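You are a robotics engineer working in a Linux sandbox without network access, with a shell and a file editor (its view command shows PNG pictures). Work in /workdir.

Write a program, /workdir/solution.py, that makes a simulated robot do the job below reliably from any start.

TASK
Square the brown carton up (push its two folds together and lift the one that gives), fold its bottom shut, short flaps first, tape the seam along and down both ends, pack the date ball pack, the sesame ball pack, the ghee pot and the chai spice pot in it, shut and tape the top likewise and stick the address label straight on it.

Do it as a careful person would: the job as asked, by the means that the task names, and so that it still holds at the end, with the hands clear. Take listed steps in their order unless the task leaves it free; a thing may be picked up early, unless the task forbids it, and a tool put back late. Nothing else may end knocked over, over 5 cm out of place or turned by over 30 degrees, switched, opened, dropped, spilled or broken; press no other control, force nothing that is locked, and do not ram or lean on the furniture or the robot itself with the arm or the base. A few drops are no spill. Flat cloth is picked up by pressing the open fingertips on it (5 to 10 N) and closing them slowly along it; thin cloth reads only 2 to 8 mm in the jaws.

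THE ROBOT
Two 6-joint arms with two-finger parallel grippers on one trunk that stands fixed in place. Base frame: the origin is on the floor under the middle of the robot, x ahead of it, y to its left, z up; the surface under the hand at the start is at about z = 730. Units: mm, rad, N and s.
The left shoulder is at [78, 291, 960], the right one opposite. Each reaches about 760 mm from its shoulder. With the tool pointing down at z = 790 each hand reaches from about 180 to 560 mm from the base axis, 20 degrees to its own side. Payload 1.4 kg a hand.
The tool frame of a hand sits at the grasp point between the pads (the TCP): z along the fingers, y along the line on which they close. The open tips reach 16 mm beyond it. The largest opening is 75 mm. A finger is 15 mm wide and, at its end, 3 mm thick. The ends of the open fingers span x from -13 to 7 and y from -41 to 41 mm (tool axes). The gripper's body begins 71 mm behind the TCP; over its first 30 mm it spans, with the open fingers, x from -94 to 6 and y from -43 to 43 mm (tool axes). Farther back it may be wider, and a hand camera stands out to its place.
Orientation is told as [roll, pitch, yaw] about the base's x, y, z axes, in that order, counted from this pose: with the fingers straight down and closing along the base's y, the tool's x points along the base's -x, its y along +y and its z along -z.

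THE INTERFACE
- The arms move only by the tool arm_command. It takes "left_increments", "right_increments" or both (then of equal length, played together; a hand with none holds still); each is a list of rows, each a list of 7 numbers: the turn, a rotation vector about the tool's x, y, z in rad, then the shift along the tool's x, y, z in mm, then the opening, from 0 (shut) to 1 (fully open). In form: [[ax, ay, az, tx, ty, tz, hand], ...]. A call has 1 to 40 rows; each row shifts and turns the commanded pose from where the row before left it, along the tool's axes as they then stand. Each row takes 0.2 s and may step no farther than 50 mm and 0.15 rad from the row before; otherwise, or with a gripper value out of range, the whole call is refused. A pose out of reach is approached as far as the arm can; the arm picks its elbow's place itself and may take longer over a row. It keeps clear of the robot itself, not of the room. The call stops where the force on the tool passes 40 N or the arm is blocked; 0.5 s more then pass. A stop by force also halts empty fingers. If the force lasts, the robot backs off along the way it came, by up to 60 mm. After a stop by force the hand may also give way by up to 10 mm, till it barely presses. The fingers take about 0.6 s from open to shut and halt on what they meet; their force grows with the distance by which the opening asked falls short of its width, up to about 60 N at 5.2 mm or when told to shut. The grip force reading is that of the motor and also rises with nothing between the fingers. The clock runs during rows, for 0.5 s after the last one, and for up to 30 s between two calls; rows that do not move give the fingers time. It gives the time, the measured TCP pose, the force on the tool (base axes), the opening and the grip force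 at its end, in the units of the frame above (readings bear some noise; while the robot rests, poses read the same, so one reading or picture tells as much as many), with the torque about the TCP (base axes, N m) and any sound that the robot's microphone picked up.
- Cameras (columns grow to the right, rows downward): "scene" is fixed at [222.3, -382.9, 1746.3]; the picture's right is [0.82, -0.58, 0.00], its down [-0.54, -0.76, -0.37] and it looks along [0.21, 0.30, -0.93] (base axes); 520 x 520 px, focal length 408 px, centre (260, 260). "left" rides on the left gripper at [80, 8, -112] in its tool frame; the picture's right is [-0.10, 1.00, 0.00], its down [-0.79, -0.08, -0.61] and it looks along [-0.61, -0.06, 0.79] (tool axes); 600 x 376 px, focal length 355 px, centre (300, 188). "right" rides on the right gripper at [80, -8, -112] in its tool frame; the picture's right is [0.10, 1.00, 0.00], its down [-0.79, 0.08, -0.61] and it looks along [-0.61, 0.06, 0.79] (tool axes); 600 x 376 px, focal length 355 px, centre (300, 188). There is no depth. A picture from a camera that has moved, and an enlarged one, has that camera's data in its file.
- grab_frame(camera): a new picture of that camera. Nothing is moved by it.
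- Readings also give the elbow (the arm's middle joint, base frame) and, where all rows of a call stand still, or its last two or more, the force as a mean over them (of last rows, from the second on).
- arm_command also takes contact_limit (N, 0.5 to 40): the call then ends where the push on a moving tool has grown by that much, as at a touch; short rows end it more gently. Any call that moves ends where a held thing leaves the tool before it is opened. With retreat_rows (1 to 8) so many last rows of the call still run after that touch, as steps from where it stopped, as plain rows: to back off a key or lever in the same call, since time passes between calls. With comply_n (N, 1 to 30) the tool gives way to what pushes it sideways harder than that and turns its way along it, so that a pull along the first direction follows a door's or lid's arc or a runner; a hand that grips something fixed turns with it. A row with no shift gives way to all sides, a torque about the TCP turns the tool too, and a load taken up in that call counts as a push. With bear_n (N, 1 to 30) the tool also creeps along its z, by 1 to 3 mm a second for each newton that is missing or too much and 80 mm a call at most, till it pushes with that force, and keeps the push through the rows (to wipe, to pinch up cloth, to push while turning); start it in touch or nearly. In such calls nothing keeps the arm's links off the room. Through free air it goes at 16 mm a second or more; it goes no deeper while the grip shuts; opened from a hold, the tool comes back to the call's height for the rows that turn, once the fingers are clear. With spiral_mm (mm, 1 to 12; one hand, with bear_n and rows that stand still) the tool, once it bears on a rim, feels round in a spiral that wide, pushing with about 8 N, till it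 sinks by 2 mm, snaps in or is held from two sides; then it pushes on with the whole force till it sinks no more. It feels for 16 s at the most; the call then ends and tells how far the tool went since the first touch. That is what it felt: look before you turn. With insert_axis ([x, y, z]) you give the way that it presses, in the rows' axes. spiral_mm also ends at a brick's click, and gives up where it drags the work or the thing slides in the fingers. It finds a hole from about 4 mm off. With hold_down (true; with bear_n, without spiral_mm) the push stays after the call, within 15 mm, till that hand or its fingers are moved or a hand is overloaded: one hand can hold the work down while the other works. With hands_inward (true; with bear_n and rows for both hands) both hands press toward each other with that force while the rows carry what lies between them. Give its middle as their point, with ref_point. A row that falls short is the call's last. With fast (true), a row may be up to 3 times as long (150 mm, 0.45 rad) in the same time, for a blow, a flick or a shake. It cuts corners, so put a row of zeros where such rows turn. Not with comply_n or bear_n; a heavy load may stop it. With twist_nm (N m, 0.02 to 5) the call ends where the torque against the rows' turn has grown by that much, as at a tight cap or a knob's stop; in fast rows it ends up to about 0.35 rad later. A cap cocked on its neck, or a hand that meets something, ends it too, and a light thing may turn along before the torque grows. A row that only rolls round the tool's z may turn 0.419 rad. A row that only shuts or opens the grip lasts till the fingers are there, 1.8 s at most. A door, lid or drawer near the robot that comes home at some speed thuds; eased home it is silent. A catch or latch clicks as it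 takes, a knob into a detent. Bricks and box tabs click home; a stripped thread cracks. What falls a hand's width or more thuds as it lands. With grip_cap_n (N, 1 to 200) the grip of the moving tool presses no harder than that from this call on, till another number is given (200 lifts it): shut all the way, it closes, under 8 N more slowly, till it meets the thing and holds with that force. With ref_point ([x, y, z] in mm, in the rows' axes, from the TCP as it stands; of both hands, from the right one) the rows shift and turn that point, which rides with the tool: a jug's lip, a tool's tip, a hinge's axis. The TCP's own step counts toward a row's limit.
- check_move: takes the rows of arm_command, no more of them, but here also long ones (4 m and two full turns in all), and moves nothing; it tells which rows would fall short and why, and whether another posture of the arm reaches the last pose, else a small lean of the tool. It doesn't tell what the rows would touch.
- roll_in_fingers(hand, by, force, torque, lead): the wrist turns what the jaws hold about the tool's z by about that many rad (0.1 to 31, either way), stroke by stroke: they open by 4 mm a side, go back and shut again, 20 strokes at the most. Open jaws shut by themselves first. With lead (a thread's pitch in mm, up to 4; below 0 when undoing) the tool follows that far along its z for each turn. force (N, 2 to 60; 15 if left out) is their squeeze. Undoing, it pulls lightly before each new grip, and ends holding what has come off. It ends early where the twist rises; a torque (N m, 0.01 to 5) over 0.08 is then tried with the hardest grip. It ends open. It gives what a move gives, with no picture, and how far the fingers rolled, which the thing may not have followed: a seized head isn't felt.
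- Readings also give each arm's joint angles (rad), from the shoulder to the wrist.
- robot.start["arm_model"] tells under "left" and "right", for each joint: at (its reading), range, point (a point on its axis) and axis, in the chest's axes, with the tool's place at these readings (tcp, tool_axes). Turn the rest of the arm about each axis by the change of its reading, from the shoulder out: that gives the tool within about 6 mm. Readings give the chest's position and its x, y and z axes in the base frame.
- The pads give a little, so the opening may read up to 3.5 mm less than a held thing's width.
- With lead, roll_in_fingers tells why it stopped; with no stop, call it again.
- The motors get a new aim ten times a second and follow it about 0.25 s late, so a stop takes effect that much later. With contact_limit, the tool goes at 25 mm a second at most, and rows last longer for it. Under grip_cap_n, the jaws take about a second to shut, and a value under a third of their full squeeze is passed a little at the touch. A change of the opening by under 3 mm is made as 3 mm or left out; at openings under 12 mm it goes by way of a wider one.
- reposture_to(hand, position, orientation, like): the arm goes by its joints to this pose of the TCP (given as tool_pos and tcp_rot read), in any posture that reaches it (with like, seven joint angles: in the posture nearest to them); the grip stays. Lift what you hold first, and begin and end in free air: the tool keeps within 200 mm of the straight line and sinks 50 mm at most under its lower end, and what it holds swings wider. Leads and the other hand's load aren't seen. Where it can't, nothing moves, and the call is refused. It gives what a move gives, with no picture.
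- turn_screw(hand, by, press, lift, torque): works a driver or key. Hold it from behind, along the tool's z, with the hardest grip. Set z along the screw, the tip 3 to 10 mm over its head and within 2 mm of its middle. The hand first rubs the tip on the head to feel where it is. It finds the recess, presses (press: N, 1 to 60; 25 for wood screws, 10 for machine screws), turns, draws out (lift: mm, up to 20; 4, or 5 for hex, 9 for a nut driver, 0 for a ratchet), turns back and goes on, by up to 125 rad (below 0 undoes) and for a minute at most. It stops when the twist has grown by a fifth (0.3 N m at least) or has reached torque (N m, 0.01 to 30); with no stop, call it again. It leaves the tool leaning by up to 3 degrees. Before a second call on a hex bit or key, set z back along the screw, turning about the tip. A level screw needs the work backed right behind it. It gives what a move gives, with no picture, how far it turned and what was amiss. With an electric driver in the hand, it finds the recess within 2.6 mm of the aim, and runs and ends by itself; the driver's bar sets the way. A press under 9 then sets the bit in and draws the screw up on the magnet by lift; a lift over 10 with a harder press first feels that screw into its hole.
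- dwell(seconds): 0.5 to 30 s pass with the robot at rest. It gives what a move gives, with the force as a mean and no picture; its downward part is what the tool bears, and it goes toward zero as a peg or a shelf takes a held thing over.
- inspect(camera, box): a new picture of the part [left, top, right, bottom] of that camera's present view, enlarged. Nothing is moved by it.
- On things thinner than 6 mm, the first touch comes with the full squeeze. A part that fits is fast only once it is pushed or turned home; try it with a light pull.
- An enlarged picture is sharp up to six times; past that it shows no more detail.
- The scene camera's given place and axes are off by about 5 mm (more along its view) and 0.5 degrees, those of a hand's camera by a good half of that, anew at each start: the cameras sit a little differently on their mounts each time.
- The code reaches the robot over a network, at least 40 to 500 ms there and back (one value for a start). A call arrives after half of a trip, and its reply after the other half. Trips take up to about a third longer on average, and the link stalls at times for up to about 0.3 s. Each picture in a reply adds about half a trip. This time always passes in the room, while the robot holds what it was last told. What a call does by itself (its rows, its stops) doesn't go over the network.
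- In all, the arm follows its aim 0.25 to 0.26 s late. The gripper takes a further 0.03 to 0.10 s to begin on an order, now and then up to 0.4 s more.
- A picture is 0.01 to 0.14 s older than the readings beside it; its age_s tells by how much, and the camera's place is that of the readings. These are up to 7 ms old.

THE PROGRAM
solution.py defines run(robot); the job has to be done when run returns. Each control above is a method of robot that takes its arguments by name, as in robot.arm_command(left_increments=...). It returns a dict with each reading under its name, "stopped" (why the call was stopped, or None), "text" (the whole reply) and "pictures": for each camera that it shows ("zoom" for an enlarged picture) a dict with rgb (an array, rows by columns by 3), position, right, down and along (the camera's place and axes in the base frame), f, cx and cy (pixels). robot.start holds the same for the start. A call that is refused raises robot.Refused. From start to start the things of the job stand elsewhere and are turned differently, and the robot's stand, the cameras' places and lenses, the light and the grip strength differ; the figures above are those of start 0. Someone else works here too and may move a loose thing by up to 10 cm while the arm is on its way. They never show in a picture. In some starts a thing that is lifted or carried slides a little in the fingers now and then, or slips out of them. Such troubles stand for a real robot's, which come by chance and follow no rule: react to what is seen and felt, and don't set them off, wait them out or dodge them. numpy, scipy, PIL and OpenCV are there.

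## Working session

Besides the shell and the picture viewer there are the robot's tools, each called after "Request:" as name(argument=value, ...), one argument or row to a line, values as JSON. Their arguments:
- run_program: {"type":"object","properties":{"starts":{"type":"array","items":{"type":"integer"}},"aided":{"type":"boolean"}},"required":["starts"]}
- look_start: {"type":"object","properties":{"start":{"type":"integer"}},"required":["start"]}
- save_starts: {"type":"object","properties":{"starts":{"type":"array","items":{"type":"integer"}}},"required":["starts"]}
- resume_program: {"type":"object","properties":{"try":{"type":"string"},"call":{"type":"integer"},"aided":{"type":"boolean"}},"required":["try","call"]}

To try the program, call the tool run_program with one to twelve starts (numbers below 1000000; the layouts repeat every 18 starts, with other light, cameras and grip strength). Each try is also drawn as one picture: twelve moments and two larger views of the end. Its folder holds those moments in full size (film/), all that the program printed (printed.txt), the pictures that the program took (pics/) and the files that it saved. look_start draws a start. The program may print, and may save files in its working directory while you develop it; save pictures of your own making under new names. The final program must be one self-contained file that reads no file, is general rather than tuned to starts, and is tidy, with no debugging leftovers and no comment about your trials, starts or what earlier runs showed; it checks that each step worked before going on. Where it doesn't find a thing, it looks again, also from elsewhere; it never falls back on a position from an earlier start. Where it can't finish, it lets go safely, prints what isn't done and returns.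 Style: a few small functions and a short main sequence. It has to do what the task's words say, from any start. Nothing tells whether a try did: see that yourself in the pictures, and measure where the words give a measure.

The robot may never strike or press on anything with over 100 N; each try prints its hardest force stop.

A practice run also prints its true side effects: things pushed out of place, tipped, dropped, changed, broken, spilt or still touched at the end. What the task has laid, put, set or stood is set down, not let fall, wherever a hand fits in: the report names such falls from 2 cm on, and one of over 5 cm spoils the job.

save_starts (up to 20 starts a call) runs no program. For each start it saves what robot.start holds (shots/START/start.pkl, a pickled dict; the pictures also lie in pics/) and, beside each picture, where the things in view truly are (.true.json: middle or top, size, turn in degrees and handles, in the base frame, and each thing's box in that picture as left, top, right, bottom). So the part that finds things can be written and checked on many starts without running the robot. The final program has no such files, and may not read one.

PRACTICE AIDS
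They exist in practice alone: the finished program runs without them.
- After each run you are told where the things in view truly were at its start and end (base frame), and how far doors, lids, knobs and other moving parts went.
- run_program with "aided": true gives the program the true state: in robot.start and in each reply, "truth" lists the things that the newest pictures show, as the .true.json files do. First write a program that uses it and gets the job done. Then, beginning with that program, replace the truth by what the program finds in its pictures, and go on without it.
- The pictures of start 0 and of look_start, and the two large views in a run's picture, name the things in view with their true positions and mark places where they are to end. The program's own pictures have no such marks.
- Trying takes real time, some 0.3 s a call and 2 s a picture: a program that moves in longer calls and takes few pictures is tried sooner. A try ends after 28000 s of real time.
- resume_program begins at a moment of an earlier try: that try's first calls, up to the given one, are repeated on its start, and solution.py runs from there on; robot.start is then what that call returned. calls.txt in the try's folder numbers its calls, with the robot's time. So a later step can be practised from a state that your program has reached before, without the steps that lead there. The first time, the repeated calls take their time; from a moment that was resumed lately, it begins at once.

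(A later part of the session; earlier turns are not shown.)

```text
truly, at the end (base frame, mm): date ball pack middle [667.0, 157.0, 761.0], turned -115.0 degrees; sesame ball pack middle [590.0, 194.0, 761.0], turned -115.0 degrees; ghee pot middle [523.0, 275.0, 763.0], turned -115.0 degrees; chai spice pot middle [485.0, 193.0, 761.0], turned -115.0 degrees; address label middle [744.0, -23.0, 805.0], turned -88.0 degrees; brown carton left wall middle [480.0, -90.0, 809.0], turned to 86.9 degrees (shut 90.0, open 0.0); brown carton right wall middle [458.0, -313.0, 809.0], turned to 86.9 degrees (shut 90.0, open 0.0); brown carton right bottom flap middle [373.0, -304.0, 808.0], turned to -0.0 degrees (shut 90.0, open 0.0); brown carton left bottom flap middle [396.0, -82.0, 809.0], turned to 0.0 degrees (shut 90.0, open 0.0); brown carton left top flap middle [565.0, -99.0, 809.0], turned to 0.0 degrees (shut 90.0, open 0.0); brown carton right top flap middle [542.0, -321.0, 808.0], turned to -0.0 degrees (shut 90.0, open 0.0); red tape gun middle [406.0, -486.0, 759.0], turned 25.0 degrees; brown carton back wall middle [469.0, -205.0, 885.0], turned to 93.1 degrees (shut 90.0, open 0.0); brown carton back bottom flap middle [380.0, -197.0, 885.0], turned to 0.0 degrees (shut 90.0, open 0.0); brown carton front bottom flap middle [381.0, -189.0, 732.0], turned to 0.0 degrees (shut 90.0, open 0.0); brown carton back top flap middle [557.0, -214.0, 885.0], turned to 0.0 degrees (shut 90.0, open 0.0)
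truly, parts that move: brown carton left bottom flap turns from 90 (shut) to 0 (open) degrees: 0 at the start, 0 to 0 on the way, 0 at the end; brown carton front bottom flap turns from 90 (shut) to 0 (open) degrees: 0 at the start, 0 to 0 on the way, 0 at the end; brown carton left wall turns from 90 (shut) to 0 (open) degrees: 2 at the start, 2 to 135 on the way, 86.9 at the end; brown carton back bottom flap turns from 90 (shut) to 0 (open) degrees: 0 at the start, 0 to 0 on the way, 0 at the end; brown carton back wall turns from 90 (shut) to 0 (open) degrees: 178 at the start, 45 to 178 on the way, 93.1 at the end; brown carton left top flap turns from 90 (shut) to 0 (open) degrees: 0 at the start, 0 to 0 on the way, 0 at the end; brown carton front top flap turns from 90 (shut) to 0 (open) degrees: 0 at the start, 0 to 0.1 on the way, 0.1 at the end; brown carton back top flap turns from 90 (shut) to 0 (open) degrees: 0 at the start, 0 to 0 on the way, 0 at the end
in approach
    there = glance(bot, [thing], plans, 110, None) or confirmed
            ~~~~~~^^^^^^^^^^^^^^^^^^^^^^^^^^^^^^^^
  File "solution.py", line 2148, in <lambda>
    new = functools.wraps(old)(lambda *a, **k: f(old, *a, **k))
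                                               ~^^^^^^^^^^^^^^
  File "solution.py", line 2157, in _
    before = shapes[0].pose; LOG['fits'] = []; r = old(bot, shapes, arms, reach, turn)
                                                   ~~~^^^^^^^^^^^^^^^^^^^^^^^^^^^^^^^^
  File "solution.py", line 929, in glance
    if sure <= 1 or shape.mass and not arms and shown < .6:
                    ^^^^^^^^^^
AttributeError: 'Carton' object has no attribute 'mass'

start 420: the program ran to its end; ended at 412 s after 188 calls; force stops 0; side effects: none; picture: runs/119_start420/film.png
truly, at the start (base frame, mm): date ball pack middle [455.0, 229.0, 761.0], turned -12.0 degrees; brown carton inside top [306.0, -179.0, 808.0], turned -81.0 degrees; sesame ball pack middle [437.0, 146.0, 761.0], turned -12.0 degrees; ghee pot middle [373.0, 62.0, 763.0], turned -12.0 degrees; chai spice pot middle [462.0, 44.0, 761.0], turned -12.0 degrees; address label middle [635.0, -10.0, 805.0], turned -70.0 degrees; brown carton left bottom flap middle [261.0, -151.0, 738.0], turned to 0.0 degrees (shut 90.0, open 0.0); brown carton left wall middle [344.0, -137.0, 738.0], turned to 2.0 degrees (shut 90.0, open 0.0); brown carton front bottom flap middle [263.0, -186.0, 732.0], turned to 0.0 degrees (shut 90.0, open 0.0); brown carton left top flap middle [428.0, -123.0, 738.0], turned to 0.0 degrees (shut 90.0, open 0.0); brown carton front top flap middle [438.0, -157.0, 732.0], turned to 0.0 degrees (shut 90.0, open 0.0); brown carton back bottom flap middle [287.0, -334.0, 741.0], turned to 0.0 degrees (shut 90.0, open 0.0); brown carton back wall middle [375.0, -320.0, 741.0], turned to 178.0 degrees (shut 90.0, open 0.0); brown carton back top flap middle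 [462.0, -305.0, 741.0], turned to 0.0 degrees (shut 90.0, open 0.0); brown carton right bottom flap middle [297.0, -368.0, 734.0], turned to -0.0 degrees (shut 90.0, open 0.0); brown carton right wall middle [381.0, -354.0, 734.0], turned to 2.0 degrees (shut 90.0, open 0.0)
truly, at the end (base frame, mm): brown carton middle [355.0, -191.0, 732.0], turned -82.0 degrees; date ball pack middle [455.0, 229.0, 761.0], turned -12.0 degrees; ghee pot middle [373.0, 62.0, 763.0], turned -12.0 degrees; chai spice pot middle [462.0, 44.0, 761.0], turned -12.0 degrees; address label middle [635.0, -10.0, 805.0], turned -70.0 degrees; brown carton left wall middle [340.0, -87.0, 809.0], turned to 84.7 degrees (shut 90.0, open 0.0); brown carton right wall middle [372.0, -308.0, 808.0], turned to 84.7 degrees (shut 90.0, open 0.0); brown carton left bottom flap middle [256.0, -99.0, 809.0], turned to 0.0 degrees (shut 90.0, open 0.0); brown carton left top flap middle [425.0, -76.0, 808.0], turned to 1.2 degrees (shut 90.0, open 0.0); brown carton right top flap middle [456.0, -296.0, 808.0], turned to -0.0 degrees (shut 90.0, open 0.0); brown carton right bottom flap middle [288.0, -320.0, 808.0], turned to -0.0 degrees (shut 90.0, open 0.0); brown carton back wall middle [357.0, -204.0, 885.0], turned to 95.3 degrees (shut 90.0, open 0.0); brown carton back top flap middle [445.0, -192.0, 885.0], turned to 0.0 degrees (shut 90.0, open 0.0); brown carton back bottom flap middle [269.0, -217.0, 885.0], turned to 0.0 degrees (shut 90.0, open 0.0); brown carton front bottom flap middle [267.0, -204.0, 732.0], turned to 0.1 degrees (shut 90.0, open 0.0); red tape gun middle [320.0, -532.0, 759.0], turned 19.0 degrees
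truly, parts that move: brown carton left bottom flap turns from 90 (shut) to 0 (open) degrees: 0 at the start, 0 to 0 on the way, 0 at the end; brown carton left wall turns from 90 (shut) to 0 (open) degrees: 2 at the start, 2 to 135 on the way, 84.7 at the end; brown carton front bottom flap turns from 90 (shut) to 0 (open) degrees: 0 at the start, 0 to 0.1 on the way, 0.1 at the end; brown carton left top flap turns from 90 (shut) to 0 (open) degrees: 0 at the start, 0 to 4.1 on the way, 1.2 at the end; brown carton front top flap turns from 90 (shut) to 0 (open) degrees: 0 at the start, 0 to 0 on the way, 0 at the end; brown carton back bottom flap turns from 90 (shut) to 0 (open) degrees: 0 at the start, 0 to 0 on the way, 0 at the end; brown carton back wall turns from 90 (shut) to 0 (open) degrees: 178 at the start, 45 to 178 on the way, 95.3 at the end; brown carton back top flap turns from 90 (shut) to 0 (open) degrees: 0 at the start, 0 to 0 on the way, 0 at the end
in approach
    there = glance(bot, [thing], plans, 110, None) or confirmed
            ~~~~~~^^^^^^^^^^^^^^^^^^^^^^^^^^^^^^^^
  File "solution.py", line 2148, in <lambda>
    new = functools.wraps(old)(lambda *a, **k: f(old, *a, **k))
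                                               ~^^^^^^^^^^^^^^
  File "solution.py", line 2157, in _
    before = shapes[0].pose; LOG['fits'] = []; r = old(bot, shapes, arms, reach, turn)
                                                   ~~~^^^^^^^^^^^^^^^^^^^^^^^^^^^^^^^^
  File "solution.py", line 929, in glance
    if sure <= 1 or shape.mass and not arms and shown < .6:
                    ^^^^^^^^^^
AttributeError: 'Carton' object has no attribute 'mass'

start 421: the program ran to its end; ended at 394 s after 165 calls; force stops 0; side effects: none; picture: runs/119_start421/film.png
truly, at the start (base frame, mm): brown carton middle [392.0, -111.0, 732.0], turned -111.0 degrees; date ball pack middle [320.0, 127.0, 761.0], turned 161.0 degrees; brown carton inside top [350.0, -95.0, 808.0], turned -111.0 degrees; sesame ball pack middle [347.0, 208.0, 761.0], turned 161.0 degrees; ghee pot middle [420.0, 283.0, 763.0], turned 161.0 degrees; chai spice pot middle [335.0, 312.0, 761.0], turned 161.0 degrees; address label middle [632.0, 49.0, 805.0], turned -104.0 degrees; order board middle [352.0, 222.0, 736.0], turned 161.0 degrees; brown carton left bottom flap middle [325.0, -48.0, 738.0], turned to 0.0 degrees (shut 90.0, open 0.0); brown carton front bottom flap middle [309.0, -80.0, 732.0], turned to 0.0 degrees (shut 90.0, open 0.0); brown carton back bottom flap middle [256.0, -220.0, 741.0], turned to 0.0 degrees (shut 90.0, open 0.0); brown carton left wall middle [404.0, -78.0, 738.0], turned to 2.0 degrees (shut 90.0, open 0.0); brown carton right bottom flap middle [247.0, -254.0, 734.0], turned to -0.0 degrees (shut 90.0, open 0.0); brown carton back wall middle [339.0, -251.0, 741.0], turned to 178.0 degrees (shut 90.0, open 0.0); brown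 carton right wall middle [326.0, -284.0, 734.0], turned to 2.0 degrees (shut 90.0, open 0.0); brown carton left top flap middle [484.0, -108.0, 738.0], turned to 0.0 degrees (shut 90.0, open 0.0)
truly, at the end (base frame, mm): date ball pack middle [320.0, 127.0, 761.0], turned 161.0 degrees; sesame ball pack middle [347.0, 208.0, 761.0], turned 161.0 degrees; ghee pot middle [420.0, 283.0, 763.0], turned 161.0 degrees; chai spice pot middle [335.0, 312.0, 761.0], turned 161.0 degrees; address label middle [632.0, 49.0, 805.0], turned -104.0 degrees; brown carton left wall middle [406.0, -34.0, 809.0], turned to 85.8 degrees (shut 90.0, open 0.0); brown carton right wall middle [336.0, -246.0, 808.0], turned to 85.8 degrees (shut 90.0, open 0.0); brown carton right bottom flap middle [255.0, -220.0, 808.0], turned to -0.0 degrees (shut 90.0, open 0.0); brown carton left bottom flap middle [325.0, -7.0, 809.0], turned to 0.0 degrees (shut 90.0, open 0.0); brown carton left top flap middle [486.0, -61.0, 809.0], turned to 1.1 degrees (shut 90.0, open 0.0); brown carton right top flap middle [416.0, -273.0, 808.0], turned to -0.0 degrees (shut 90.0, open 0.0); brown carton back wall middle [369.0, -145.0, 885.0], turned to 94.2 degrees (shut 90.0, open 0.0); brown carton back bottom flap middle [285.0, -117.0, 885.0], turned to 0.0 degrees (shut 90.0, open 0.0); brown carton front bottom flap middle [288.0, -107.0, 732.0], turned to 0.1 degrees (shut 90.0, open 0.0); brown carton back top flap middle [453.0, -173.0, 885.0], turned to 0.0 degrees (shut 90.0, open 0.0); brown carton front top flap middle [457.0, -163.0, 732.0], turned to 0.1 degrees (shut 90.0, open 0.0)
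truly, parts that move: brown carton left bottom flap turns from 90 (shut) to 0 (open) degrees: 0 at the start, 0 to 0 on the way, 0 at the end; brown carton front bottom flap turns from 90 (shut) to 0 (open) degrees: 0 at the start, 0 to 0.1 on the way, 0.1 at the end; brown carton back bottom flap turns from 90 (shut) to 0 (open) degrees: 0 at the start, 0 to 0 on the way, 0 at the end; brown carton left wall turns from 90 (shut) to 0 (open) degrees: 2 at the start, 2 to 135 on the way, 85.8 at the end; brown carton right bottom flap turns from 90 (shut) to 0 (open) degrees: -0 at the start, -0 to -0 on the way, -0 at the end; brown carton back wall turns from 90 (shut) to 0 (open) degrees: 178 at the start, 45 to 178 on the way, 94.2 at the end; brown carton right wall turns from 90 (shut) to 0 (open) degrees: 2 at the start, 2 to 135 on the way, 85.8 at the end; brown carton left top flap turns from 90 (shut) to 0 (open) degrees: 0 at the start, 0 to 4.8 on the way, 1.1 at the end
in approach
    there = glance(bot, [thing], plans, 110, None) or confirmed
            ~~~~~~^^^^^^^^^^^^^^^^^^^^^^^^^^^^^^^^
  File "solution.py", line 2148, in <lambda>
    new = functools.wraps(old)(lambda *a, **k: f(old, *a, **k))
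                                               ~^^^^^^^^^^^^^^
  File "solution.py", line 2157, in _
    before = shapes[0].pose; LOG['fits'] = []; r = old(bot, shapes, arms, reach, turn)
                                                   ~~~^^^^^^^^^^^^^^^^^^^^^^^^^^^^^^^^
  File "solution.py", line 929, in glance
    if sure <= 1 or shape.mass and not arms and shown < .6:
                    ^^^^^^^^^^
AttributeError: 'Carton' object has no attribute 'mass'

start 422: the program ran to its end; ended at 396 s after 164 calls; force stops 0; side effects: none; picture: runs/119_start422/film.png
truly, at the start (base frame, mm): brown carton middle [397.0, -88.0, 732.0], turned -104.0 degrees; date ball pack middle [422.0, 142.0, 761.0], turned -153.0 degrees; brown carton inside top [354.0, -77.0, 808.0], turned -104.0 degrees; sesame ball pack middle [383.0, 217.0, 761.0], turned -153.0 degrees; ghee pot middle [380.0, 322.0, 763.0], turned -153.0 degrees; chai spice pot middle [300.0, 281.0, 761.0], turned -153.0 degrees; address label middle [612.0, 22.0, 805.0], turned -66.0 degrees; order board middle [376.0, 231.0, 736.0], turned -153.0 degrees; red tape gun middle [395.0, -492.0, 759.0], turned 0.0 degrees; brown carton right wall middle [351.0, -267.0, 734.0], turned to 2.0 degrees (shut 90.0, open 0.0); brown carton right bottom flap middle [269.0, -246.0, 734.0], turned to -0.0 degrees (shut 90.0, open 0.0); brown carton back wall middle [360.0, -233.0, 741.0], turned to 178.0 degrees (shut 90.0, open 0.0); brown carton right top flap middle [433.0, -288.0, 734.0], turned to -0.0 degrees (shut 90.0, open 0.0); brown carton back bottom flap middle [274.0, -211.0, 741.0], turned to 0.0 degrees (shut 90.0, open 0.0); brown carton back top flap middle [446.0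, -255.0, 741.0], turned to 0.0 degrees (shut 90.0, open 0.0); brown carton left bottom flap middle [323.0, -33.0, 738.0], turned to 0.0 degrees (shut 90.0, open 0.0)
truly, at the end (base frame, mm): date ball pack middle [422.0, 142.0, 761.0], turned -153.0 degrees; sesame ball pack middle [383.0, 217.0, 761.0], turned -153.0 degrees; chai spice pot middle [300.0, 281.0, 761.0], turned -153.0 degrees; address label middle [612.0, 22.0, 805.0], turned -66.0 degrees; brown carton left wall middle [409.0, -14.0, 809.0], turned to 86.7 degrees (shut 90.0, open 0.0); brown carton right wall middle [356.0, -232.0, 808.0], turned to 86.7 degrees (shut 90.0, open 0.0); brown carton left bottom flap middle [326.0, 6.0, 809.0], turned to 0.0 degrees (shut 90.0, open 0.0); brown carton right bottom flap middle [274.0, -212.0, 808.0], turned to -0.0 degrees (shut 90.0, open 0.0); brown carton left top flap middle [491.0, -35.0, 809.0], turned to 1.4 degrees (shut 90.0, open 0.0); brown carton right top flap middle [439.0, -252.0, 808.0], turned to -0.0 degrees (shut 90.0, open 0.0); brown carton back wall middle [381.0, -127.0, 885.0], turned to 93.3 degrees (shut 90.0, open 0.0); brown carton back bottom flap middle [295.0, -106.0, 885.0], turned to 0.0 degrees (shut 90.0, open 0.0); brown carton back top flap middle [468.0, -148.0, 886.0], turned to -1.2 degrees (shut 90.0, open 0.0); brown carton front bottom flap middle [297.0, -98.0, 732.0], turned to 0.1 degrees (shut 90.0, open 0.0); order board middle [376.0, 231.0, 736.0], turned -153.0 degrees; label feeder middle [636.0, 33.0, 767.0], turned -66.0 degrees
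truly, parts that move: brown carton right wall turns from 90 (shut) to 0 (open) degrees: 2 at the start, 2 to 135 on the way, 86.7 at the end; brown carton right bottom flap turns from 90 (shut) to 0 (open) degrees: -0 at the start, -0 to -0 on the way, -0 at the end; brown carton back wall turns from 90 (shut) to 0 (open) degrees: 178 at the start, 45 to 178 on the way, 93.3 at the end; brown carton right top flap turns from 90 (shut) to 0 (open) degrees: -0 at the start, -0 to -0 on the way, -0 at the end; brown carton back bottom flap turns from 90 (shut) to 0 (open) degrees: 0 at the start, 0 to 0 on the way, 0 at the end; brown carton back top flap turns from 90 (shut) to 0 (open) degrees: 0 at the start, -1.2 to 0 on the way, -1.2 at the end; brown carton left bottom flap turns from 90 (shut) to 0 (open) degrees: 0 at the start, 0 to 0 on the way, 0 at the end; brown carton front bottom flap turns from 90 (shut) to 0 (open) degrees: 0 at the start, 0 to 0.1 on the way, 0.1 at the end
in approach
    there = glance(bot, [thing], plans, 110, None) or confirmed
            ~~~~~~^^^^^^^^^^^^^^^^^^^^^^^^^^^^^^^^
  File "solution.py", line 2148, in <lambda>
    new = functools.wraps(old)(lambda *a, **k: f(old, *a, **k))
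                                               ~^^^^^^^^^^^^^^
  File "solution.py", line 2157, in _
    before = shapes[0].pose; LOG['fits'] = []; r = old(bot, shapes, arms, reach, turn)
                                                   ~~~^^^^^^^^^^^^^^^^^^^^^^^^^^^^^^^^
  File "solution.py", line 929, in glance
    if sure <= 1 or shape.mass and not arms and shown < .6:
                    ^^^^^^^^^^
AttributeError: 'Carton' object has no attribute 'mass'

start 424: the program ran to its end; ended at 361 s after 169 calls; force stops 0; side effects: none; picture: runs/119_start424/film.png
truly, at the start (base frame, mm): brown carton middle [430.0, -95.0, 732.0], turned -90.0 degrees; date ball pack middle [609.0, 225.0, 761.0], turned -105.0 degrees; brown carton inside top [385.0, -95.0, 808.0], turned -90.0 degrees; sesame ball pack middle [527.0, 247.0, 761.0], turned -105.0 degrees; ghee pot middle [447.0, 316.0, 763.0], turned -105.0 degrees; chai spice pot middle [424.0, 229.0, 761.0], turned -105.0 degrees; address label middle [644.0, 30.0, 805.0], turned -90.0 degrees; brown carton left bottom flap middle [345.0, -60.0, 738.0], turned to 0.0 degrees (shut 90.0, open 0.0); brown carton front bottom flap middle [341.0, -95.0, 732.0], turned to 0.0 degrees (shut 90.0, open 0.0); brown carton left wall middle [430.0, -60.0, 738.0], turned to 2.0 degrees (shut 90.0, open 0.0); order board middle [513.0, 251.0, 736.0], turned -105.0 degrees; brown carton back bottom flap middle [341.0, -245.0, 741.0], turned to 0.0 degrees (shut 90.0, open 0.0); brown carton left top flap middle [515.0, -60.0, 738.0], turned to 0.0 degrees (shut 90.0, open 0.0); brown carton back wall middle [430.0, -245.0, 741.0], turned to 178.0 degrees (shut 90.0, open 0.0); brown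 carton front top flap middle [519.0, -95.0, 732.0], turned to 0.0 degrees (shut 90.0, open 0.0); brown carton back top flap middle [519.0, -245.0, 741.0], turned to 0.0 degrees (shut 90.0, open 0.0)
truly, at the end (base frame, mm): brown carton middle [429.0, -118.0, 732.0], turned -89.0 degrees; date ball pack middle [609.0, 225.0, 761.0], turned -105.0 degrees; ghee pot middle [447.0, 316.0, 763.0], turned -105.0 degrees; chai spice pot middle [424.0, 229.0, 761.0], turned -105.0 degrees; address label middle [644.0, 30.0, 805.0], turned -90.0 degrees; brown carton left wall middle [427.0, -9.0, 809.0], turned to 87.7 degrees (shut 90.0, open 0.0); brown carton right wall middle [431.0, -233.0, 809.0], turned to 87.7 degrees (shut 90.0, open 0.0); brown carton right bottom flap middle [346.0, -234.0, 808.0], turned to -0.0 degrees (shut 90.0, open 0.0); brown carton left bottom flap middle [343.0, -10.0, 809.0], turned to 0.0 degrees (shut 90.0, open 0.0); brown carton left top flap middle [512.0, -8.0, 809.0], turned to 1.1 degrees (shut 90.0, open 0.0); brown carton right top flap middle [516.0, -231.0, 808.0], turned to -0.0 degrees (shut 90.0, open 0.0); brown carton back wall middle [429.0, -124.0, 885.0], turned to 92.3 degrees (shut 90.0, open 0.0); red tape gun middle [411.0, -438.0, 759.0], turned 29.0 degrees; brown carton back bottom flap middle [340.0, -125.0, 885.0], turned to 0.0 degrees (shut 90.0, open 0.0); brown carton back top flap middle [518.0, -122.0, 885.0], turned to 0.0 degrees (shut 90.0, open 0.0); brown carton front bottom flap middle [340.0, -119.0, 732.0], turned to 0.1 degrees (shut 90.0, open 0.0)
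truly, parts that move: brown carton left bottom flap turns from 90 (shut) to 0 (open) degrees: 0 at the start, 0 to 0 on the way, 0 at the end; brown carton front bottom flap turns from 90 (shut) to 0 (open) degrees: 0 at the start, 0 to 0.1 on the way, 0.1 at the end; brown carton left wall turns from 90 (shut) to 0 (open) degrees: 2 at the start, 2 to 135 on the way, 87.7 at the end; brown carton back bottom flap turns from 90 (shut) to 0 (open) degrees: 0 at the start, 0 to 0 on the way, 0 at the end; brown carton left top flap turns from 90 (shut) to 0 (open) degrees: 0 at the start, 0 to 5 on the way, 1.1 at the end; brown carton back wall turns from 90 (shut) to 0 (open) degrees: 178 at the start, 45 to 178 on the way, 92.3 at the end; brown carton front top flap turns from 90 (shut) to 0 (open) degrees: 0 at the start, 0 to 0.1 on the way, 0.1 at the end; brown carton back top flap turns from 90 (shut) to 0 (open) degrees: 0 at the start, 0 to 0 on the way, 0 at the end
in approach
    there = glance(bot, [thing], plans, 110, None) or confirmed
            ~~~~~~^^^^^^^^^^^^^^^^^^^^^^^^^^^^^^^^
  File "solution.py", line 2148, in <lambda>
    new = functools.wraps(old)(lambda *a, **k: f(old, *a, **k))
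                                               ~^^^^^^^^^^^^^^
  File "solution.py", line 2157, in _
    before = shapes[0].pose; LOG['fits'] = []; r = old(bot, shapes, arms, reach, turn)
                                                   ~~~^^^^^^^^^^^^^^^^^^^^^^^^^^^^^^^^
  File "solution.py", line 929, in glance
    if sure <= 1 or shape.mass and not arms and shown < .6:
                    ^^^^^^^^^^
AttributeError: 'Carton' object has no attribute 'mass'

start 426: the program ran to its end; ended at 421 s after 168 calls; force stops 0; side effects: none; picture: runs/119_start426/film.png
truly, at the start (base frame, mm): date ball pack middle [545.0, 310.0, 761.0], turned -17.0 degrees; brown carton inside top [459.0, -127.0, 808.0], turned -97.0 degrees; sesame ball pack middle [520.0, 229.0, 761.0], turned -17.0 degrees; ghee pot middle [448.0, 152.0, 763.0], turned -17.0 degrees; chai spice pot middle [534.0, 125.0, 761.0], turned -17.0 degrees; address label middle [716.0, 37.0, 805.0], turned -78.0 degrees; brown carton left bottom flap middle [423.0, -87.0, 738.0], turned to 0.0 degrees (shut 90.0, open 0.0); brown carton front bottom flap middle [415.0, -121.0, 732.0], turned to 0.0 degrees (shut 90.0, open 0.0); brown carton left wall middle [507.0, -97.0, 738.0], turned to 2.0 degrees (shut 90.0, open 0.0); brown carton back bottom flap middle [396.0, -270.0, 741.0], turned to 0.0 degrees (shut 90.0, open 0.0); brown carton back wall middle [484.0, -281.0, 741.0], turned to 178.0 degrees (shut 90.0, open 0.0); brown carton left top flap middle [591.0, -108.0, 738.0], turned to 0.0 degrees (shut 90.0, open 0.0); brown carton front top flap middle [591.0, -143.0, 732.0], turned to 0.0 degrees (shut 90.0, open 0.0); brown carton back top flap middle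 [573.0, -292.0, 741.0], turned to 0.0 degrees (shut 90.0, open 0.0); order board middle [515.0, 215.0, 736.0], turned -17.0 degrees
truly, at the end (base frame, mm): date ball pack middle [545.0, 310.0, 761.0], turned -17.0 degrees; sesame ball pack middle [520.0, 229.0, 761.0], turned -17.0 degrees; ghee pot middle [448.0, 152.0, 763.0], turned -17.0 degrees; chai spice pot middle [534.0, 125.0, 761.0], turned -17.0 degrees; address label middle [716.0, 37.0, 805.0], turned -78.0 degrees; brown carton left wall middle [507.0, -56.0, 809.0], turned to 87.9 degrees (shut 90.0, open 0.0); brown carton right wall middle [486.0, -279.0, 809.0], turned to 87.9 degrees (shut 90.0, open 0.0); brown carton right bottom flap middle [401.0, -271.0, 808.0], turned to -0.0 degrees (shut 90.0, open 0.0); brown carton left bottom flap middle [423.0, -48.0, 809.0], turned to 0.0 degrees (shut 90.0, open 0.0); brown carton left top flap middle [592.0, -64.0, 809.0], turned to 0.0 degrees (shut 90.0, open 0.0); brown carton right top flap middle [570.0, -287.0, 808.0], turned to -0.0 degrees (shut 90.0, open 0.0); red tape gun middle [448.0, -466.0, 759.0], turned 29.0 degrees; brown carton back wall middle [496.0, -170.0, 885.0], turned to 92.1 degrees (shut 90.0, open 0.0); brown carton back bottom flap middle [408.0, -162.0, 885.0], turned to 0.0 degrees (shut 90.0, open 0.0); brown carton back top flap middle [585.0, -178.0, 885.0], turned to 0.0 degrees (shut 90.0, open 0.0); brown carton front bottom flap middle [408.0, -156.0, 732.0], turned to 0.6 degrees (shut 90.0, open 0.0)
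truly, parts that move: brown carton left bottom flap turns from 90 (shut) to 0 (open) degrees: 0 at the start, 0 to 0 on the way, 0 at the end; brown carton front bottom flap turns from 90 (shut) to 0 (open) degrees: 0 at the start, 0 to 0.7 on the way, 0.6 at the end; brown carton left wall turns from 90 (shut) to 0 (open) degrees: 2 at the start, 2 to 135 on the way, 87.9 at the end; brown carton back bottom flap turns from 90 (shut) to 0 (open) degrees: 0 at the start, 0 to 0 on the way, 0 at the end; brown carton back wall turns from 90 (shut) to 0 (open) degrees: 178 at the start, 45 to 178 on the way, 92.1 at the end; brown carton left top flap turns from 90 (shut) to 0 (open) degrees: 0 at the start, 0 to 0 on the way, 0 at the end; brown carton front top flap turns from 90 (shut) to 0 (open) degrees: 0 at the start, 0 to 0 on the way, 0 at the end; brown carton back top flap turns from 90 (shut) to 0 (open) degrees: 0 at the start, 0 to 0 on the way, 0 at the end
in approach
    there = glance(bot, [thing], plans, 110, None) or confirmed
            ~~~~~~^^^^^^^^^^^^^^^^^^^^^^^^^^^^^^^^
  File "solution.py", line 2148, in <lambda>
    new = functools.wraps(old)(lambda *a, **k: f(old, *a, **k))
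                                               ~^^^^^^^^^^^^^^
  File "solution.py", line 2157, in _
    before = shapes[0].pose; LOG['fits'] = []; r = old(bot, shapes, arms, reach, turn)
                                                   ~~~^^^^^^^^^^^^^^^^^^^^^^^^^^^^^^^^
  File "solution.py", line 929, in glance
    if sure <= 1 or shape.mass and not arms and shown < .6:
                    ^^^^^^^^^^
AttributeError: 'Carton' object has no attribute 'mass'

start 427: the program ran to its end; ended at 424 s after 193 calls; force stops 0; side effects: none; picture: runs/119_start427/film.png
truly, at the start (base frame, mm): brown carton middle [442.0, -160.0, 732.0], turned -64.0 degrees; date ball pack middle [489.0, 282.0, 761.0], turned -15.0 degrees; brown carton inside top [402.0, -180.0, 808.0], turned -64.0 degrees; sesame ball pack middle [467.0, 200.0, 761.0], turned -15.0 degrees; ghee pot middle [399.0, 119.0, 763.0], turned -15.0 degrees; chai spice pot middle [486.0, 96.0, 761.0], turned -15.0 degrees; address label middle [648.0, -32.0, 805.0], turned -97.0 degrees; brown carton left bottom flap middle [351.0, -166.0, 738.0], turned to 0.0 degrees (shut 90.0, open 0.0); brown carton front bottom flap middle [362.0, -199.0, 732.0], turned to 0.0 degrees (shut 90.0, open 0.0); brown carton left wall middle [427.0, -129.0, 738.0], turned to 2.0 degrees (shut 90.0, open 0.0); brown carton left top flap middle [503.0, -92.0, 738.0], turned to 0.0 degrees (shut 90.0, open 0.0); brown carton front top flap middle [522.0, -122.0, 732.0], turned to 0.0 degrees (shut 90.0, open 0.0); brown carton back bottom flap middle [428.0, -334.0, 741.0], turned to 0.0 degrees (shut 90.0, open 0.0); brown carton back wall middle [508.0, -295.0, 741.0], turned to 178.0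 degrees (shut 90.0, open 0.0); brown carton back top flap middle [588.0, -257.0, 741.0], turned to 0.0 degrees (shut 90.0, open 0.0); order board middle [463.0, 185.0, 736.0], turned -15.0 degrees
truly, at the end (base frame, mm): brown carton middle [447.0, -190.0, 732.0], turned -67.0 degrees; date ball pack middle [489.0, 282.0, 761.0], turned -15.0 degrees; sesame ball pack middle [467.0, 200.0, 761.0], turned -15.0 degrees; ghee pot middle [399.0, 119.0, 763.0], turned -15.0 degrees; address label middle [648.0, -32.0, 805.0], turned -97.0 degrees; brown carton left wall middle [407.0, -94.0, 808.0], turned to 83.9 degrees (shut 90.0, open 0.0); brown carton right wall middle [494.0, -300.0, 808.0], turned to 83.9 degrees (shut 90.0, open 0.0); brown carton left top flap middle [486.0, -62.0, 808.0], turned to 1.2 degrees (shut 90.0, open 0.0); brown carton right bottom flap middle [415.0, -333.0, 808.0], turned to -0.0 degrees (shut 90.0, open 0.0); brown carton left bottom flap middle [329.0, -127.0, 808.0], turned to 0.0 degrees (shut 90.0, open 0.0); brown carton right top flap middle [572.0, -267.0, 808.0], turned to -0.0 degrees (shut 90.0, open 0.0); brown carton back wall middle [453.0, -204.0, 885.0], turned to 96.1 degrees (shut 90.0, open 0.0); red tape gun middle [402.0, -500.0, 759.0], turned 25.0 degrees; brown carton back bottom flap middle [372.0, -239.0, 885.0], turned to 0.0 degrees (shut 90.0, open 0.0); brown carton front bottom flap middle [365.0, -224.0, 732.0], turned to 0.1 degrees (shut 90.0, open 0.0); brown carton back top flap middle [535.0, -170.0, 885.0], turned to -0.0 degrees (shut 90.0, open 0.0)
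truly, parts that move: brown carton left bottom flap turns from 90 (shut) to 0 (open) degrees: 0 at the start, 0 to 0 on the way, 0 at the end; brown carton front bottom flap turns from 90 (shut) to 0 (open) degrees: 0 at the start, 0 to 0.1 on the way, 0.1 at the end; brown carton left wall turns from 90 (shut) to 0 (open) degrees: 2 at the start, 2 to 135 on the way, 83.9 at the end; brown carton left top flap turns from 90 (shut) to 0 (open) degrees: 0 at the start, 0 to 1.5 on the way, 1.2 at the end; brown carton front top flap turns from 90 (shut) to 0 (open) degrees: 0 at the start, 0 to 0.2 on the way, 0.2 at the end; brown carton back bottom flap turns from 90 (shut) to 0 (open) degrees: 0 at the start, 0 to 0 on the way, 0 at the end; brown carton back wall turns from 90 (shut) to 0 (open) degrees: 178 at the start, 45 to 178 on the way, 96.1 at the end; brown carton back top flap turns from 90 (shut) to 0 (open) degrees: 0 at the start, 0 to 0 on the way, -0 at the end
in approach
    there = glance(bot, [thing], plans, 110, None) or confirmed
            ~~~~~~^^^^^^^^^^^^^^^^^^^^^^^^^^^^^^^^
  File "solution.py", line 2148, in <lambda>
    new = functools.wraps(old)(lambda *a, **k: f(old, *a, **k))
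                                               ~^^^^^^^^^^^^^^
  File "solution.py", line 2157, in _
    before = shapes[0].pose; LOG['fits'] = []; r = old(bot, shapes, arms, reach, turn)
                                                   ~~~^^^^^^^^^^^^^^^^^^^^^^^^^^^^^^^^
  File "solution.py", line 929, in glance
    if sure <= 1 or shape.mass and not arms and shown < .6:
                    ^^^^^^^^^^
AttributeError: 'Carton' object has no attribute 'mass'

start 428: the program ran to its end; ended at 424 s after 198 calls; force stops 0; side effects: none; picture: runs/119_start428/film.png
truly, at the start (base frame, mm): date ball pack middle [522.0, 321.0, 761.0], turned -16.0 degrees; brown carton inside top [461.0, -104.0, 808.0], turned -77.0 degrees; sesame ball pack middle [499.0, 239.0, 761.0], turned -16.0 degrees; ghee pot middle [429.0, 161.0, 763.0], turned -16.0 degrees; chai spice pot middle [516.0, 136.0, 761.0], turned -16.0 degrees; address label middle [694.0, 30.0, 805.0], turned -79.0 degrees; brown carton left bottom flap middle [414.0, -79.0, 738.0], turned to 0.0 degrees (shut 90.0, open 0.0); brown carton front bottom flap middle [418.0, -114.0, 732.0], turned to 0.0 degrees (shut 90.0, open 0.0); brown carton left wall middle [496.0, -59.0, 738.0], turned to 2.0 degrees (shut 90.0, open 0.0); brown carton back bottom flap middle [452.0, -260.0, 741.0], turned to 0.0 degrees (shut 90.0, open 0.0); brown carton back wall middle [539.0, -239.0, 741.0], turned to 178.0 degrees (shut 90.0, open 0.0); brown carton left top flap middle [579.0, -40.0, 738.0], turned to 0.0 degrees (shut 90.0, open 0.0); brown carton front top flap middle [591.0, -73.0, 732.0], turned to 0.0 degrees (shut 90.0, open 0.0); brown carton back top flap middle [625.0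, -219.0, 741.0], turned to 0.0 degrees (shut 90.0, open 0.0); order board middle [495.0, 225.0, 736.0], turned -16.0 degrees
truly, at the end (base frame, mm): date ball pack middle [522.0, 321.0, 761.0], turned -16.0 degrees; sesame ball pack middle [499.0, 239.0, 761.0], turned -16.0 degrees; ghee pot middle [429.0, 161.0, 763.0], turned -16.0 degrees; chai spice pot middle [516.0, 136.0, 761.0], turned -16.0 degrees; address label middle [694.0, 30.0, 805.0], turned -79.0 degrees; brown carton left wall middle [482.0, -12.0, 809.0], turned to 86.2 degrees (shut 90.0, open 0.0); brown carton right wall middle [528.0, -231.0, 808.0], turned to 86.2 degrees (shut 90.0, open 0.0); brown carton right bottom flap middle [445.0, -249.0, 808.0], turned to -0.0 degrees (shut 90.0, open 0.0); brown carton left bottom flap middle [399.0, -30.0, 809.0], turned to 0.0 degrees (shut 90.0, open 0.0); brown carton left top flap middle [565.0, 5.0, 809.0], turned to 1.1 degrees (shut 90.0, open 0.0); brown carton right top flap middle [611.0, -213.0, 808.0], turned to -0.0 degrees (shut 90.0, open 0.0); brown carton back wall middle [506.0, -126.0, 885.0], turned to 93.8 degrees (shut 90.0, open 0.0); red tape gun middle [465.0, -429.0, 759.0], turned 34.0 degrees; brown carton back bottom flap middle [419.0, -145.0, 885.0], turned to 0.0 degrees (shut 90.0, open 0.0); brown carton back top flap middle [593.0, -108.0, 885.0], turned to 0.0 degrees (shut 90.0, open 0.0); brown carton front bottom flap middle [417.0, -135.0, 732.0], turned to 0.0 degrees (shut 90.0, open 0.0)
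truly, parts that move: brown carton left bottom flap turns from 90 (shut) to 0 (open) degrees: 0 at the start, 0 to 0 on the way, 0 at the end; brown carton front bottom flap turns from 90 (shut) to 0 (open) degrees: 0 at the start, 0 to 0 on the way, 0 at the end; brown carton left wall turns from 90 (shut) to 0 (open) degrees: 2 at the start, 2 to 135 on the way, 86.2 at the end; brown carton back bottom flap turns from 90 (shut) to 0 (open) degrees: 0 at the start, 0 to 0 on the way, 0 at the end; brown carton back wall turns from 90 (shut) to 0 (open) degrees: 178 at the start, 45 to 178 on the way, 93.8 at the end; brown carton left top flap turns from 90 (shut) to 0 (open) degrees: 0 at the start, 0 to 1.6 on the way, 1.1 at the end; brown carton front top flap turns from 90 (shut) to 0 (open) degrees: 0 at the start, 0 to 0 on the way, 0 at the end; brown carton back top flap turns from 90 (shut) to 0 (open) degrees: 0 at the start, 0 to 0 on the way, 0 at the end
in approach
    there = glance(bot, [thing], plans, 110, None) or confirmed
            ~~~~~~^^^^^^^^^^^^^^^^^^^^^^^^^^^^^^^^
  File "solution.py", line 2148, in <lambda>
    new = functools.wraps(old)(lambda *a, **k: f(old, *a, **k))
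                                               ~^^^^^^^^^^^^^^
  File "solution.py", line 2157, in _
    before = shapes[0].pose; LOG['fits'] = []; r = old(bot, shapes, arms, reach, turn)
                                                   ~~~^^^^^^^^^^^^^^^^^^^^^^^^^^^^^^^^
  File "solution.py", line 929, in glance
    if sure <= 1 or shape.mass and not arms and shown < .6:
                    ^^^^^^^^^^
AttributeError: 'Carton' object has no attribute 'mass'

start 429: the program ran to its end; ended at 472 s after 191 calls; force stops 0; side effects: none; picture: runs/119_start429/film.png
truly, at the start (base frame, mm): brown carton middle [484.0, -115.0, 732.0], turned -89.0 degrees; date ball pack middle [400.0, 287.0, 761.0], turned 41.0 degrees; brown carton inside top [440.0, -116.0, 808.0], turned -89.0 degrees; sesame ball pack middle [455.0, 222.0, 761.0], turned 41.0 degrees; ghee pot middle [483.0, 121.0, 763.0], turned 41.0 degrees; chai spice pot middle [551.0, 180.0, 761.0], turned 41.0 degrees; address label middle [718.0, 19.0, 805.0], turned -75.0 degrees; order board middle [465.0, 211.0, 736.0], turned 41.0 degrees; brown carton left bottom flap middle [399.0, -82.0, 738.0], turned to 0.0 degrees (shut 90.0, open 0.0); brown carton front bottom flap middle [396.0, -117.0, 732.0], turned to 0.0 degrees (shut 90.0, open 0.0); brown carton back bottom flap middle [398.0, -267.0, 741.0], turned to 0.0 degrees (shut 90.0, open 0.0); brown carton left wall middle [484.0, -80.0, 738.0], turned to 2.0 degrees (shut 90.0, open 0.0); brown carton back wall middle [487.0, -265.0, 741.0], turned to 178.0 degrees (shut 90.0, open 0.0); brown carton left top flap middle [569.0, -79.0, 738.0], turned to 0.0 degrees (shut 90.0, open 0.0); brown carton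 front top flap middle [573.0, -114.0, 732.0], turned to 0.0 degrees (shut 90.0, open 0.0)
truly, at the end (base frame, mm): date ball pack middle [400.0, 287.0, 761.0], turned 41.0 degrees; sesame ball pack middle [455.0, 222.0, 761.0], turned 41.0 degrees; ghee pot middle [483.0, 121.0, 763.0], turned 41.0 degrees; chai spice pot middle [551.0, 180.0, 761.0], turned 41.0 degrees; address label middle [718.0, 19.0, 805.0], turned -75.0 degrees; brown carton left wall middle [480.0, -29.0, 809.0], turned to 87.7 degrees (shut 90.0, open 0.0); brown carton right wall middle [488.0, -253.0, 809.0], turned to 87.7 degrees (shut 90.0, open 0.0); brown carton left bottom flap middle [395.0, -32.0, 809.0], turned to 0.0 degrees (shut 90.0, open 0.0); brown carton right bottom flap middle [403.0, -256.0, 808.0], turned to -0.0 degrees (shut 90.0, open 0.0); brown carton left top flap middle [565.0, -27.0, 809.0], turned to 1.2 degrees (shut 90.0, open 0.0); brown carton right top flap middle [573.0, -250.0, 808.0], turned to -0.0 degrees (shut 90.0, open 0.0); red tape gun middle [442.0, -428.0, 759.0], turned 34.0 degrees; brown carton back wall middle [484.0, -144.0, 885.0], turned to 92.3 degrees (shut 90.0, open 0.0); brown carton back bottom flap middle [395.0, -147.0, 885.0], turned to 0.0 degrees (shut 90.0, open 0.0); brown carton back top flap middle [573.0, -141.0, 885.0], turned to 0.0 degrees (shut 90.0, open 0.0); brown carton front bottom flap middle [395.0, -141.0, 732.0], turned to 0.4 degrees (shut 90.0, open 0.0)
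truly, parts that move: brown carton left bottom flap turns from 90 (shut) to 0 (open) degrees: 0 at the start, 0 to 0 on the way, 0 at the end; brown carton front bottom flap turns from 90 (shut) to 0 (open) degrees: 0 at the start, 0 to 0.5 on the way, 0.4 at the end; brown carton back bottom flap turns from 90 (shut) to 0 (open) degrees: 0 at the start, 0 to 0 on the way, 0 at the end; brown carton left wall turns from 90 (shut) to 0 (open) degrees: 2 at the start, 2 to 135 on the way, 87.7 at the end; brown carton back wall turns from 90 (shut) to 0 (open) degrees: 178 at the start, 45 to 178 on the way, 92.3 at the end; brown carton left top flap turns from 90 (shut) to 0 (open) degrees: 0 at the start, 0 to 1.6 on the way, 1.2 at the end; brown carton front top flap turns from 90 (shut) to 0 (open) degrees: 0 at the start, 0 to 0.1 on the way, 0.1 at the end; brown carton back top flap turns from 90 (shut) to 0 (open) degrees: 0 at the start, 0 to 0 on the way, 0 at the end
in approach
    there = glance(bot, [thing], plans, 110, None) or confirmed
            ~~~~~~^^^^^^^^^^^^^^^^^^^^^^^^^^^^^^^^
  File "solution.py", line 2148, in <lambda>
    new = functools.wraps(old)(lambda *a, **k: f(old, *a, **k))
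                                               ~^^^^^^^^^^^^^^
  File "solution.py", line 2157, in _
    before = shapes[0].pose; LOG['fits'] = []; r = old(bot, shapes, arms, reach, turn)
                                                   ~~~^^^^^^^^^^^^^^^^^^^^^^^^^^^^^^^^
  File "solution.py", line 929, in glance
    if sure <= 1 or shape.mass and not arms and shown < .6:
                    ^^^^^^^^^^
AttributeError: 'Carton' object has no attribute 'mass'

start 430: the program ran to its end; ended at 442 s after 194 calls; force stops 0; side effects: none; picture: runs/119_start430/film.png
truly, at the start (base frame, mm): brown carton middle [393.0, -279.0, 732.0], turned -104.0 degrees; date ball pack middle [405.0, 150.0, 761.0], turned 22.0 degrees; brown carton inside top [350.0, -268.0, 808.0], turned -104.0 degrees; sesame ball pack middle [437.0, 71.0, 761.0], turned 22.0 degrees; ghee pot middle [432.0, -34.0, 763.0], turned 22.0 degrees; chai spice pot middle [515.0, 1.0, 761.0], turned 22.0 degrees; address label middle [634.0, -97.0, 805.0], turned -101.0 degrees; brown carton left bottom flap middle [319.0, -224.0, 738.0], turned to 0.0 degrees (shut 90.0, open 0.0); brown carton front bottom flap middle [307.0, -257.0, 732.0], turned to 0.0 degrees (shut 90.0, open 0.0); brown carton left wall middle [401.0, -245.0, 738.0], turned to 2.0 degrees (shut 90.0, open 0.0); brown carton back bottom flap middle [270.0, -403.0, 741.0], turned to 0.0 degrees (shut 90.0, open 0.0); order board middle [443.0, 57.0, 736.0], turned 22.0 degrees; brown carton left top flap middle [484.0, -265.0, 738.0], turned to 0.0 degrees (shut 90.0, open 0.0); brown carton back wall middle [357.0, -424.0, 741.0], turned to 178.0 degrees (shut 90.0, open 0.0); brown carton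 front top flap middle [479.0, -300.0, 732.0], turned to 0.0 degrees (shut 90.0, open 0.0); brown carton right bottom flap middle [266.0, -438.0, 734.0], turned to -0.0 degrees (shut 90.0, open 0.0)
truly, at the end (base frame, mm): brown carton middle [387.0, -301.0, 732.0], turned -105.0 degrees; address label middle [634.0, -97.0, 805.0], turned -101.0 degrees; brown carton left wall middle [414.0, -198.0, 809.0], turned to 85.9 degrees (shut 90.0, open 0.0); brown carton right wall middle [357.0, -414.0, 808.0], turned to 85.9 degrees (shut 90.0, open 0.0); brown carton right bottom flap middle [275.0, -393.0, 808.0], turned to -0.0 degrees (shut 90.0, open 0.0); brown carton left bottom flap middle [332.0, -176.0, 809.0], turned to 0.0 degrees (shut 90.0, open 0.0); brown carton left top flap middle [496.0, -220.0, 809.0], turned to 0.0 degrees (shut 90.0, open 0.0); brown carton right top flap middle [439.0, -436.0, 808.0], turned to -0.0 degrees (shut 90.0, open 0.0); brown carton back wall middle [384.0, -311.0, 885.0], turned to 94.1 degrees (shut 90.0, open 0.0); red tape gun middle [362.0, -599.0, 759.0], turned 21.0 degrees; brown carton back bottom flap middle [298.0, -289.0, 885.0], turned to 0.0 degrees (shut 90.0, open 0.0); brown carton back top flap middle [470.0, -334.0, 885.0], turned to 0.0 degrees (shut 90.0, open 0.0); brown carton front bottom flap middle [301.0, -278.0, 732.0], turned to 0.1 degrees (shut 90.0, open 0.0); order board middle [443.0, 57.0, 736.0], turned 22.0 degrees; label feeder middle [659.0, -102.0, 767.0], turned -101.0 degrees; carton leaflet middle [723.0, -428.0, 863.0], turned -88.0 degrees
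truly, parts that move: brown carton left bottom flap turns from 90 (shut) to 0 (open) degrees: 0 at the start, 0 to 0 on the way, 0 at the end; brown carton front bottom flap turns from 90 (shut) to 0 (open) degrees: 0 at the start, 0 to 0.1 on the way, 0.1 at the end; brown carton left wall turns from 90 (shut) to 0 (open) degrees: 2 at the start, 2 to 135 on the way, 85.9 at the end; brown carton back bottom flap turns from 90 (shut) to 0 (open) degrees: 0 at the start, 0 to 0 on the way, 0 at the end; brown carton left top flap turns from 90 (shut) to 0 (open) degrees: 0 at the start, 0 to 0 on the way, 0 at the end; brown carton back wall turns from 90 (shut) to 0 (open) degrees: 178 at the start, 45 to 178 on the way, 94.1 at the end; brown carton front top flap turns from 90 (shut) to 0 (open) degrees: 0 at the start, 0 to 0.1 on the way, 0.1 at the end; brown carton right bottom flap turns from 90 (shut) to 0 (open) degrees: -0 at the start, -0 to -0 on the way, -0 at the end
in approach
    there = glance(bot, [thing], plans, 110, None) or confirmed
            ~~~~~~^^^^^^^^^^^^^^^^^^^^^^^^^^^^^^^^
  File "solution.py", line 2148, in <lambda>
    new = functools.wraps(old)(lambda *a, **k: f(old, *a, **k))
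                                               ~^^^^^^^^^^^^^^
  File "solution.py", line 2157, in _
    before = shapes[0].pose; LOG['fits'] = []; r = old(bot, shapes, arms, reach, turn)
                                                   ~~~^^^^^^^^^^^^^^^^^^^^^^^^^^^^^^^^
  File "solution.py", line 929, in glance
    if sure <= 1 or shape.mass and not arms and shown < .6:
                    ^^^^^^^^^^
AttributeError: 'Carton' object has no attribute 'mass'
```

```bash
cd /workdir; sed -n 1,45p runs/119_start417/log.txt | cut -c1-170; grep -c "NOT FOUND" runs/119_*/log.txt; grep -h "chai s" runs/117_start363/log.txt runs/109_start273/log.txt runs/118_start273/log.txt | head -5
```

```text
  see 3 leafle sure 3.4 [ 580 -390  730    0] moved [  80 -260    0    0]
  see 4 label sure 2.9 [548 -58 805 -12] moved [ 48  72   0 -12] true-seen [-3 13  0] 0
  see 5 date b sure 2.5 [320  18 761  13] moved [-180  148    0   13] true-seen [ 0 12  0] 0
  see 6 sesame sure 2.0 [302  97 761  11] moved [-198  227    0   11] true-seen [-1 16  0] 2
  cal [32, 19] rms 0.37
      [-0.2  0.4  0.4  0.7 -1.   2.8] [ 1.7 -4.7 -1.2] [-0.1 -1.3]
      [-0.3  0.2  0.5  1.9 -0.8  0.7] [ 7.9 -9.2  3.3] [-0.1 -0.5]
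  see 72 leafle sure 3.3 [ 574 -392  730    1] moved [-6 -2  0  1]
  see 73 label sure 3.1 [542 -52 805 -12] moved [-6  6  0  0] true-seen [4 8 0] 0
  see 74 date b sure 1.8 [315  24 761  13] moved [-5  6  0  0] true-seen [5 6 0] 0
  see 75 sesame sure 2.6 [296 105 761  12] moved [-6  8  0  0] true-seen [5 8 0] 1
  see 76 carton sure 2.6 [ 329 -296  740  -22] moved [-91 -66   0 -22]
  T 76  [('', ([362.0, -220.0, 732.0], -112.0))]
  see 77 tape g sure 3.1 [ 365 -568  759  -17] moved [-55 -18   0 -17]
  see 78 board sure 2.2 [292 121 736  13] moved [-13  57   0  13] true-seen [4 7 0] -0
  see 79 ghee p sure 4.3 [319 208 763   0] moved [ 14 143   0   0] true-seen [4 8 0] 13
  see 80 chai s sure 0.7 [231 190 761   0] moved [-74 125   0   0] true-seen [5 6 0] 13 NOT FOUND
  see 83 chai s sure 0.6 [231 190 761   0] moved [-74 125   0   0] true-seen [5 6 0] 13 NOT FOUND
  see 86 chai s sure -0.0 [ 268 -196  761    0] moved [ -38 -261    0    0] true-seen [-32 392   0] 13 NOT FOUND
  see 89 chai s sure 0.6 [231 190 761   0] moved [-74 125   0   0] true-seen [5 6 0] 13 NOT FOUND
  see 92 chai s sure 0.5 [228 132 761   0] moved [-78  67   0   0] true-seen [ 8 64  0] 13 NOT FOUND
  see 95 chai s sure 0.3 [230 189 761   0] moved [-75 125   0   0] true-seen [6 7 0] 13 NOT FOUND
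  see 99 chai s sure 0.5 [230 189 761   0] moved [-75 124   0   0] true-seen [6 7 0] 13 NOT FOUND
  FAILED #0 @99 the chai spice pot is not to be seen ['survey:1116', 'locate:949']
    99  l [327.6 133.3 981. ] e [-0.9 -0.1  1.1] [ 0.3 -0.2 -0. ] F [ 0.5 -0.4  0.3] o 74.9
    99  r [ -31.5 -524.1  969.7] e [ 0.3  3.1 -0.3] [ 0.2 -0.6 -0.6] F [-0.3 -0.   0.5] o 0.0
  T 100 f99 [('', ([362.0, -220.0, 732.0], -112.0)), ('left', 2.0)]
Trouble while trying to find the things: the chai spice pot is not to be seen
  see 105 leafle sure 3.4 [ 574 -385  730    0] moved [  74 -255    0    0]
  see 106 label sure 2.8 [542 -54 805 -12] moved [ 42  76   0 -12] true-seen [3 8 0] -0
  see 107 date b sure 2.6 [315  25 761  13] moved [-185  155    0   13] true-seen [5 5 0] 0
  see 108 sesame sure 2.0 [296 105 761  12] moved [-204  235    0   12] true-seen [5 8 0] 1
  cal [36, 26] rms 0.50
      [-0.1  0.2  0.6  0.6 -1.   2.9] [ 2.  -4.5 -0.3] [ 0.2 -1.2]
      [-0.1  0.3  0.4  2.  -0.6  0.7] [  6.7 -10.7  -0.4] [ 0.3 -0.8]
  see 173 leafle sure 3.3 [ 571 -391  730    1] moved [-3 -6  0  1]
  see 174 label sure 3.1 [540 -52 805 -12] moved [-2  1  0  0] true-seen [5 8 0] 0
  see 175 date b sure 1.8 [314  24 761  13] moved [ 0 -1  0  0] true-seen [6 6 0] 0
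  see 176 sesame sure 2.6 [296 106 761  12] moved [0 1 0 0] true-seen [6 7 0] 0
  see 177 carton sure 2.3 [ 332 -297  740  -22] moved [ 3 -1  0  0]
  T 177  []
  see 178 tape g sure 3.1 [ 364 -566  759  -18] moved [-2  2  0 -1]
  see 179 board sure 2.2 [292 121 736  13] moved [0 0 0 0] true-seen [5 7 0] 0
  see 180 ghee p sure 4.3 [318 209 763  11] moved [ 0  1  0 11] true-seen [4 7 0] 2
  see 181 carton sure 2.6 [ 328 -296  740  -22] moved [-92 -66   0 -22]
runs/119_start415/log.txt:2
runs/119_start417/log.txt:10
runs/119_start419/log.txt:0
runs/119_start420/log.txt:0
runs/119_start421/log.txt:0
runs/119_start422/log.txt:0
runs/119_start424/log.txt:0
runs/119_start426/log.txt:0
runs/119_start427/log.txt:0
runs/119_start428/log.txt:0
runs/119_start429/log.txt:1
runs/119_start430/log.txt:0
  see 79 chai s sure 2.8 [227 200 761   0] moved [-75 125   0   0] true-seen [ 9 -4  0] 13
  see 784 chai s sure 2.3 [229 198 761   0] moved [ 2 -2  0  0] true-seen [ 7 -2  0] 13
#16 pack the chai spice pot @777 t1472 cpu 3 m 0.16 s -6l[229 198 777] g 26 
  see 79 chai s sure 3.0 [230 200 761   0] moved [-75 125   0   0] true-seen [ 6 -4  0] 13
  see 793 chai s sure 2.4 [231 199 761   0] moved [ 1 -1  0  0] true-seen [ 5 -3  0] 13
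```

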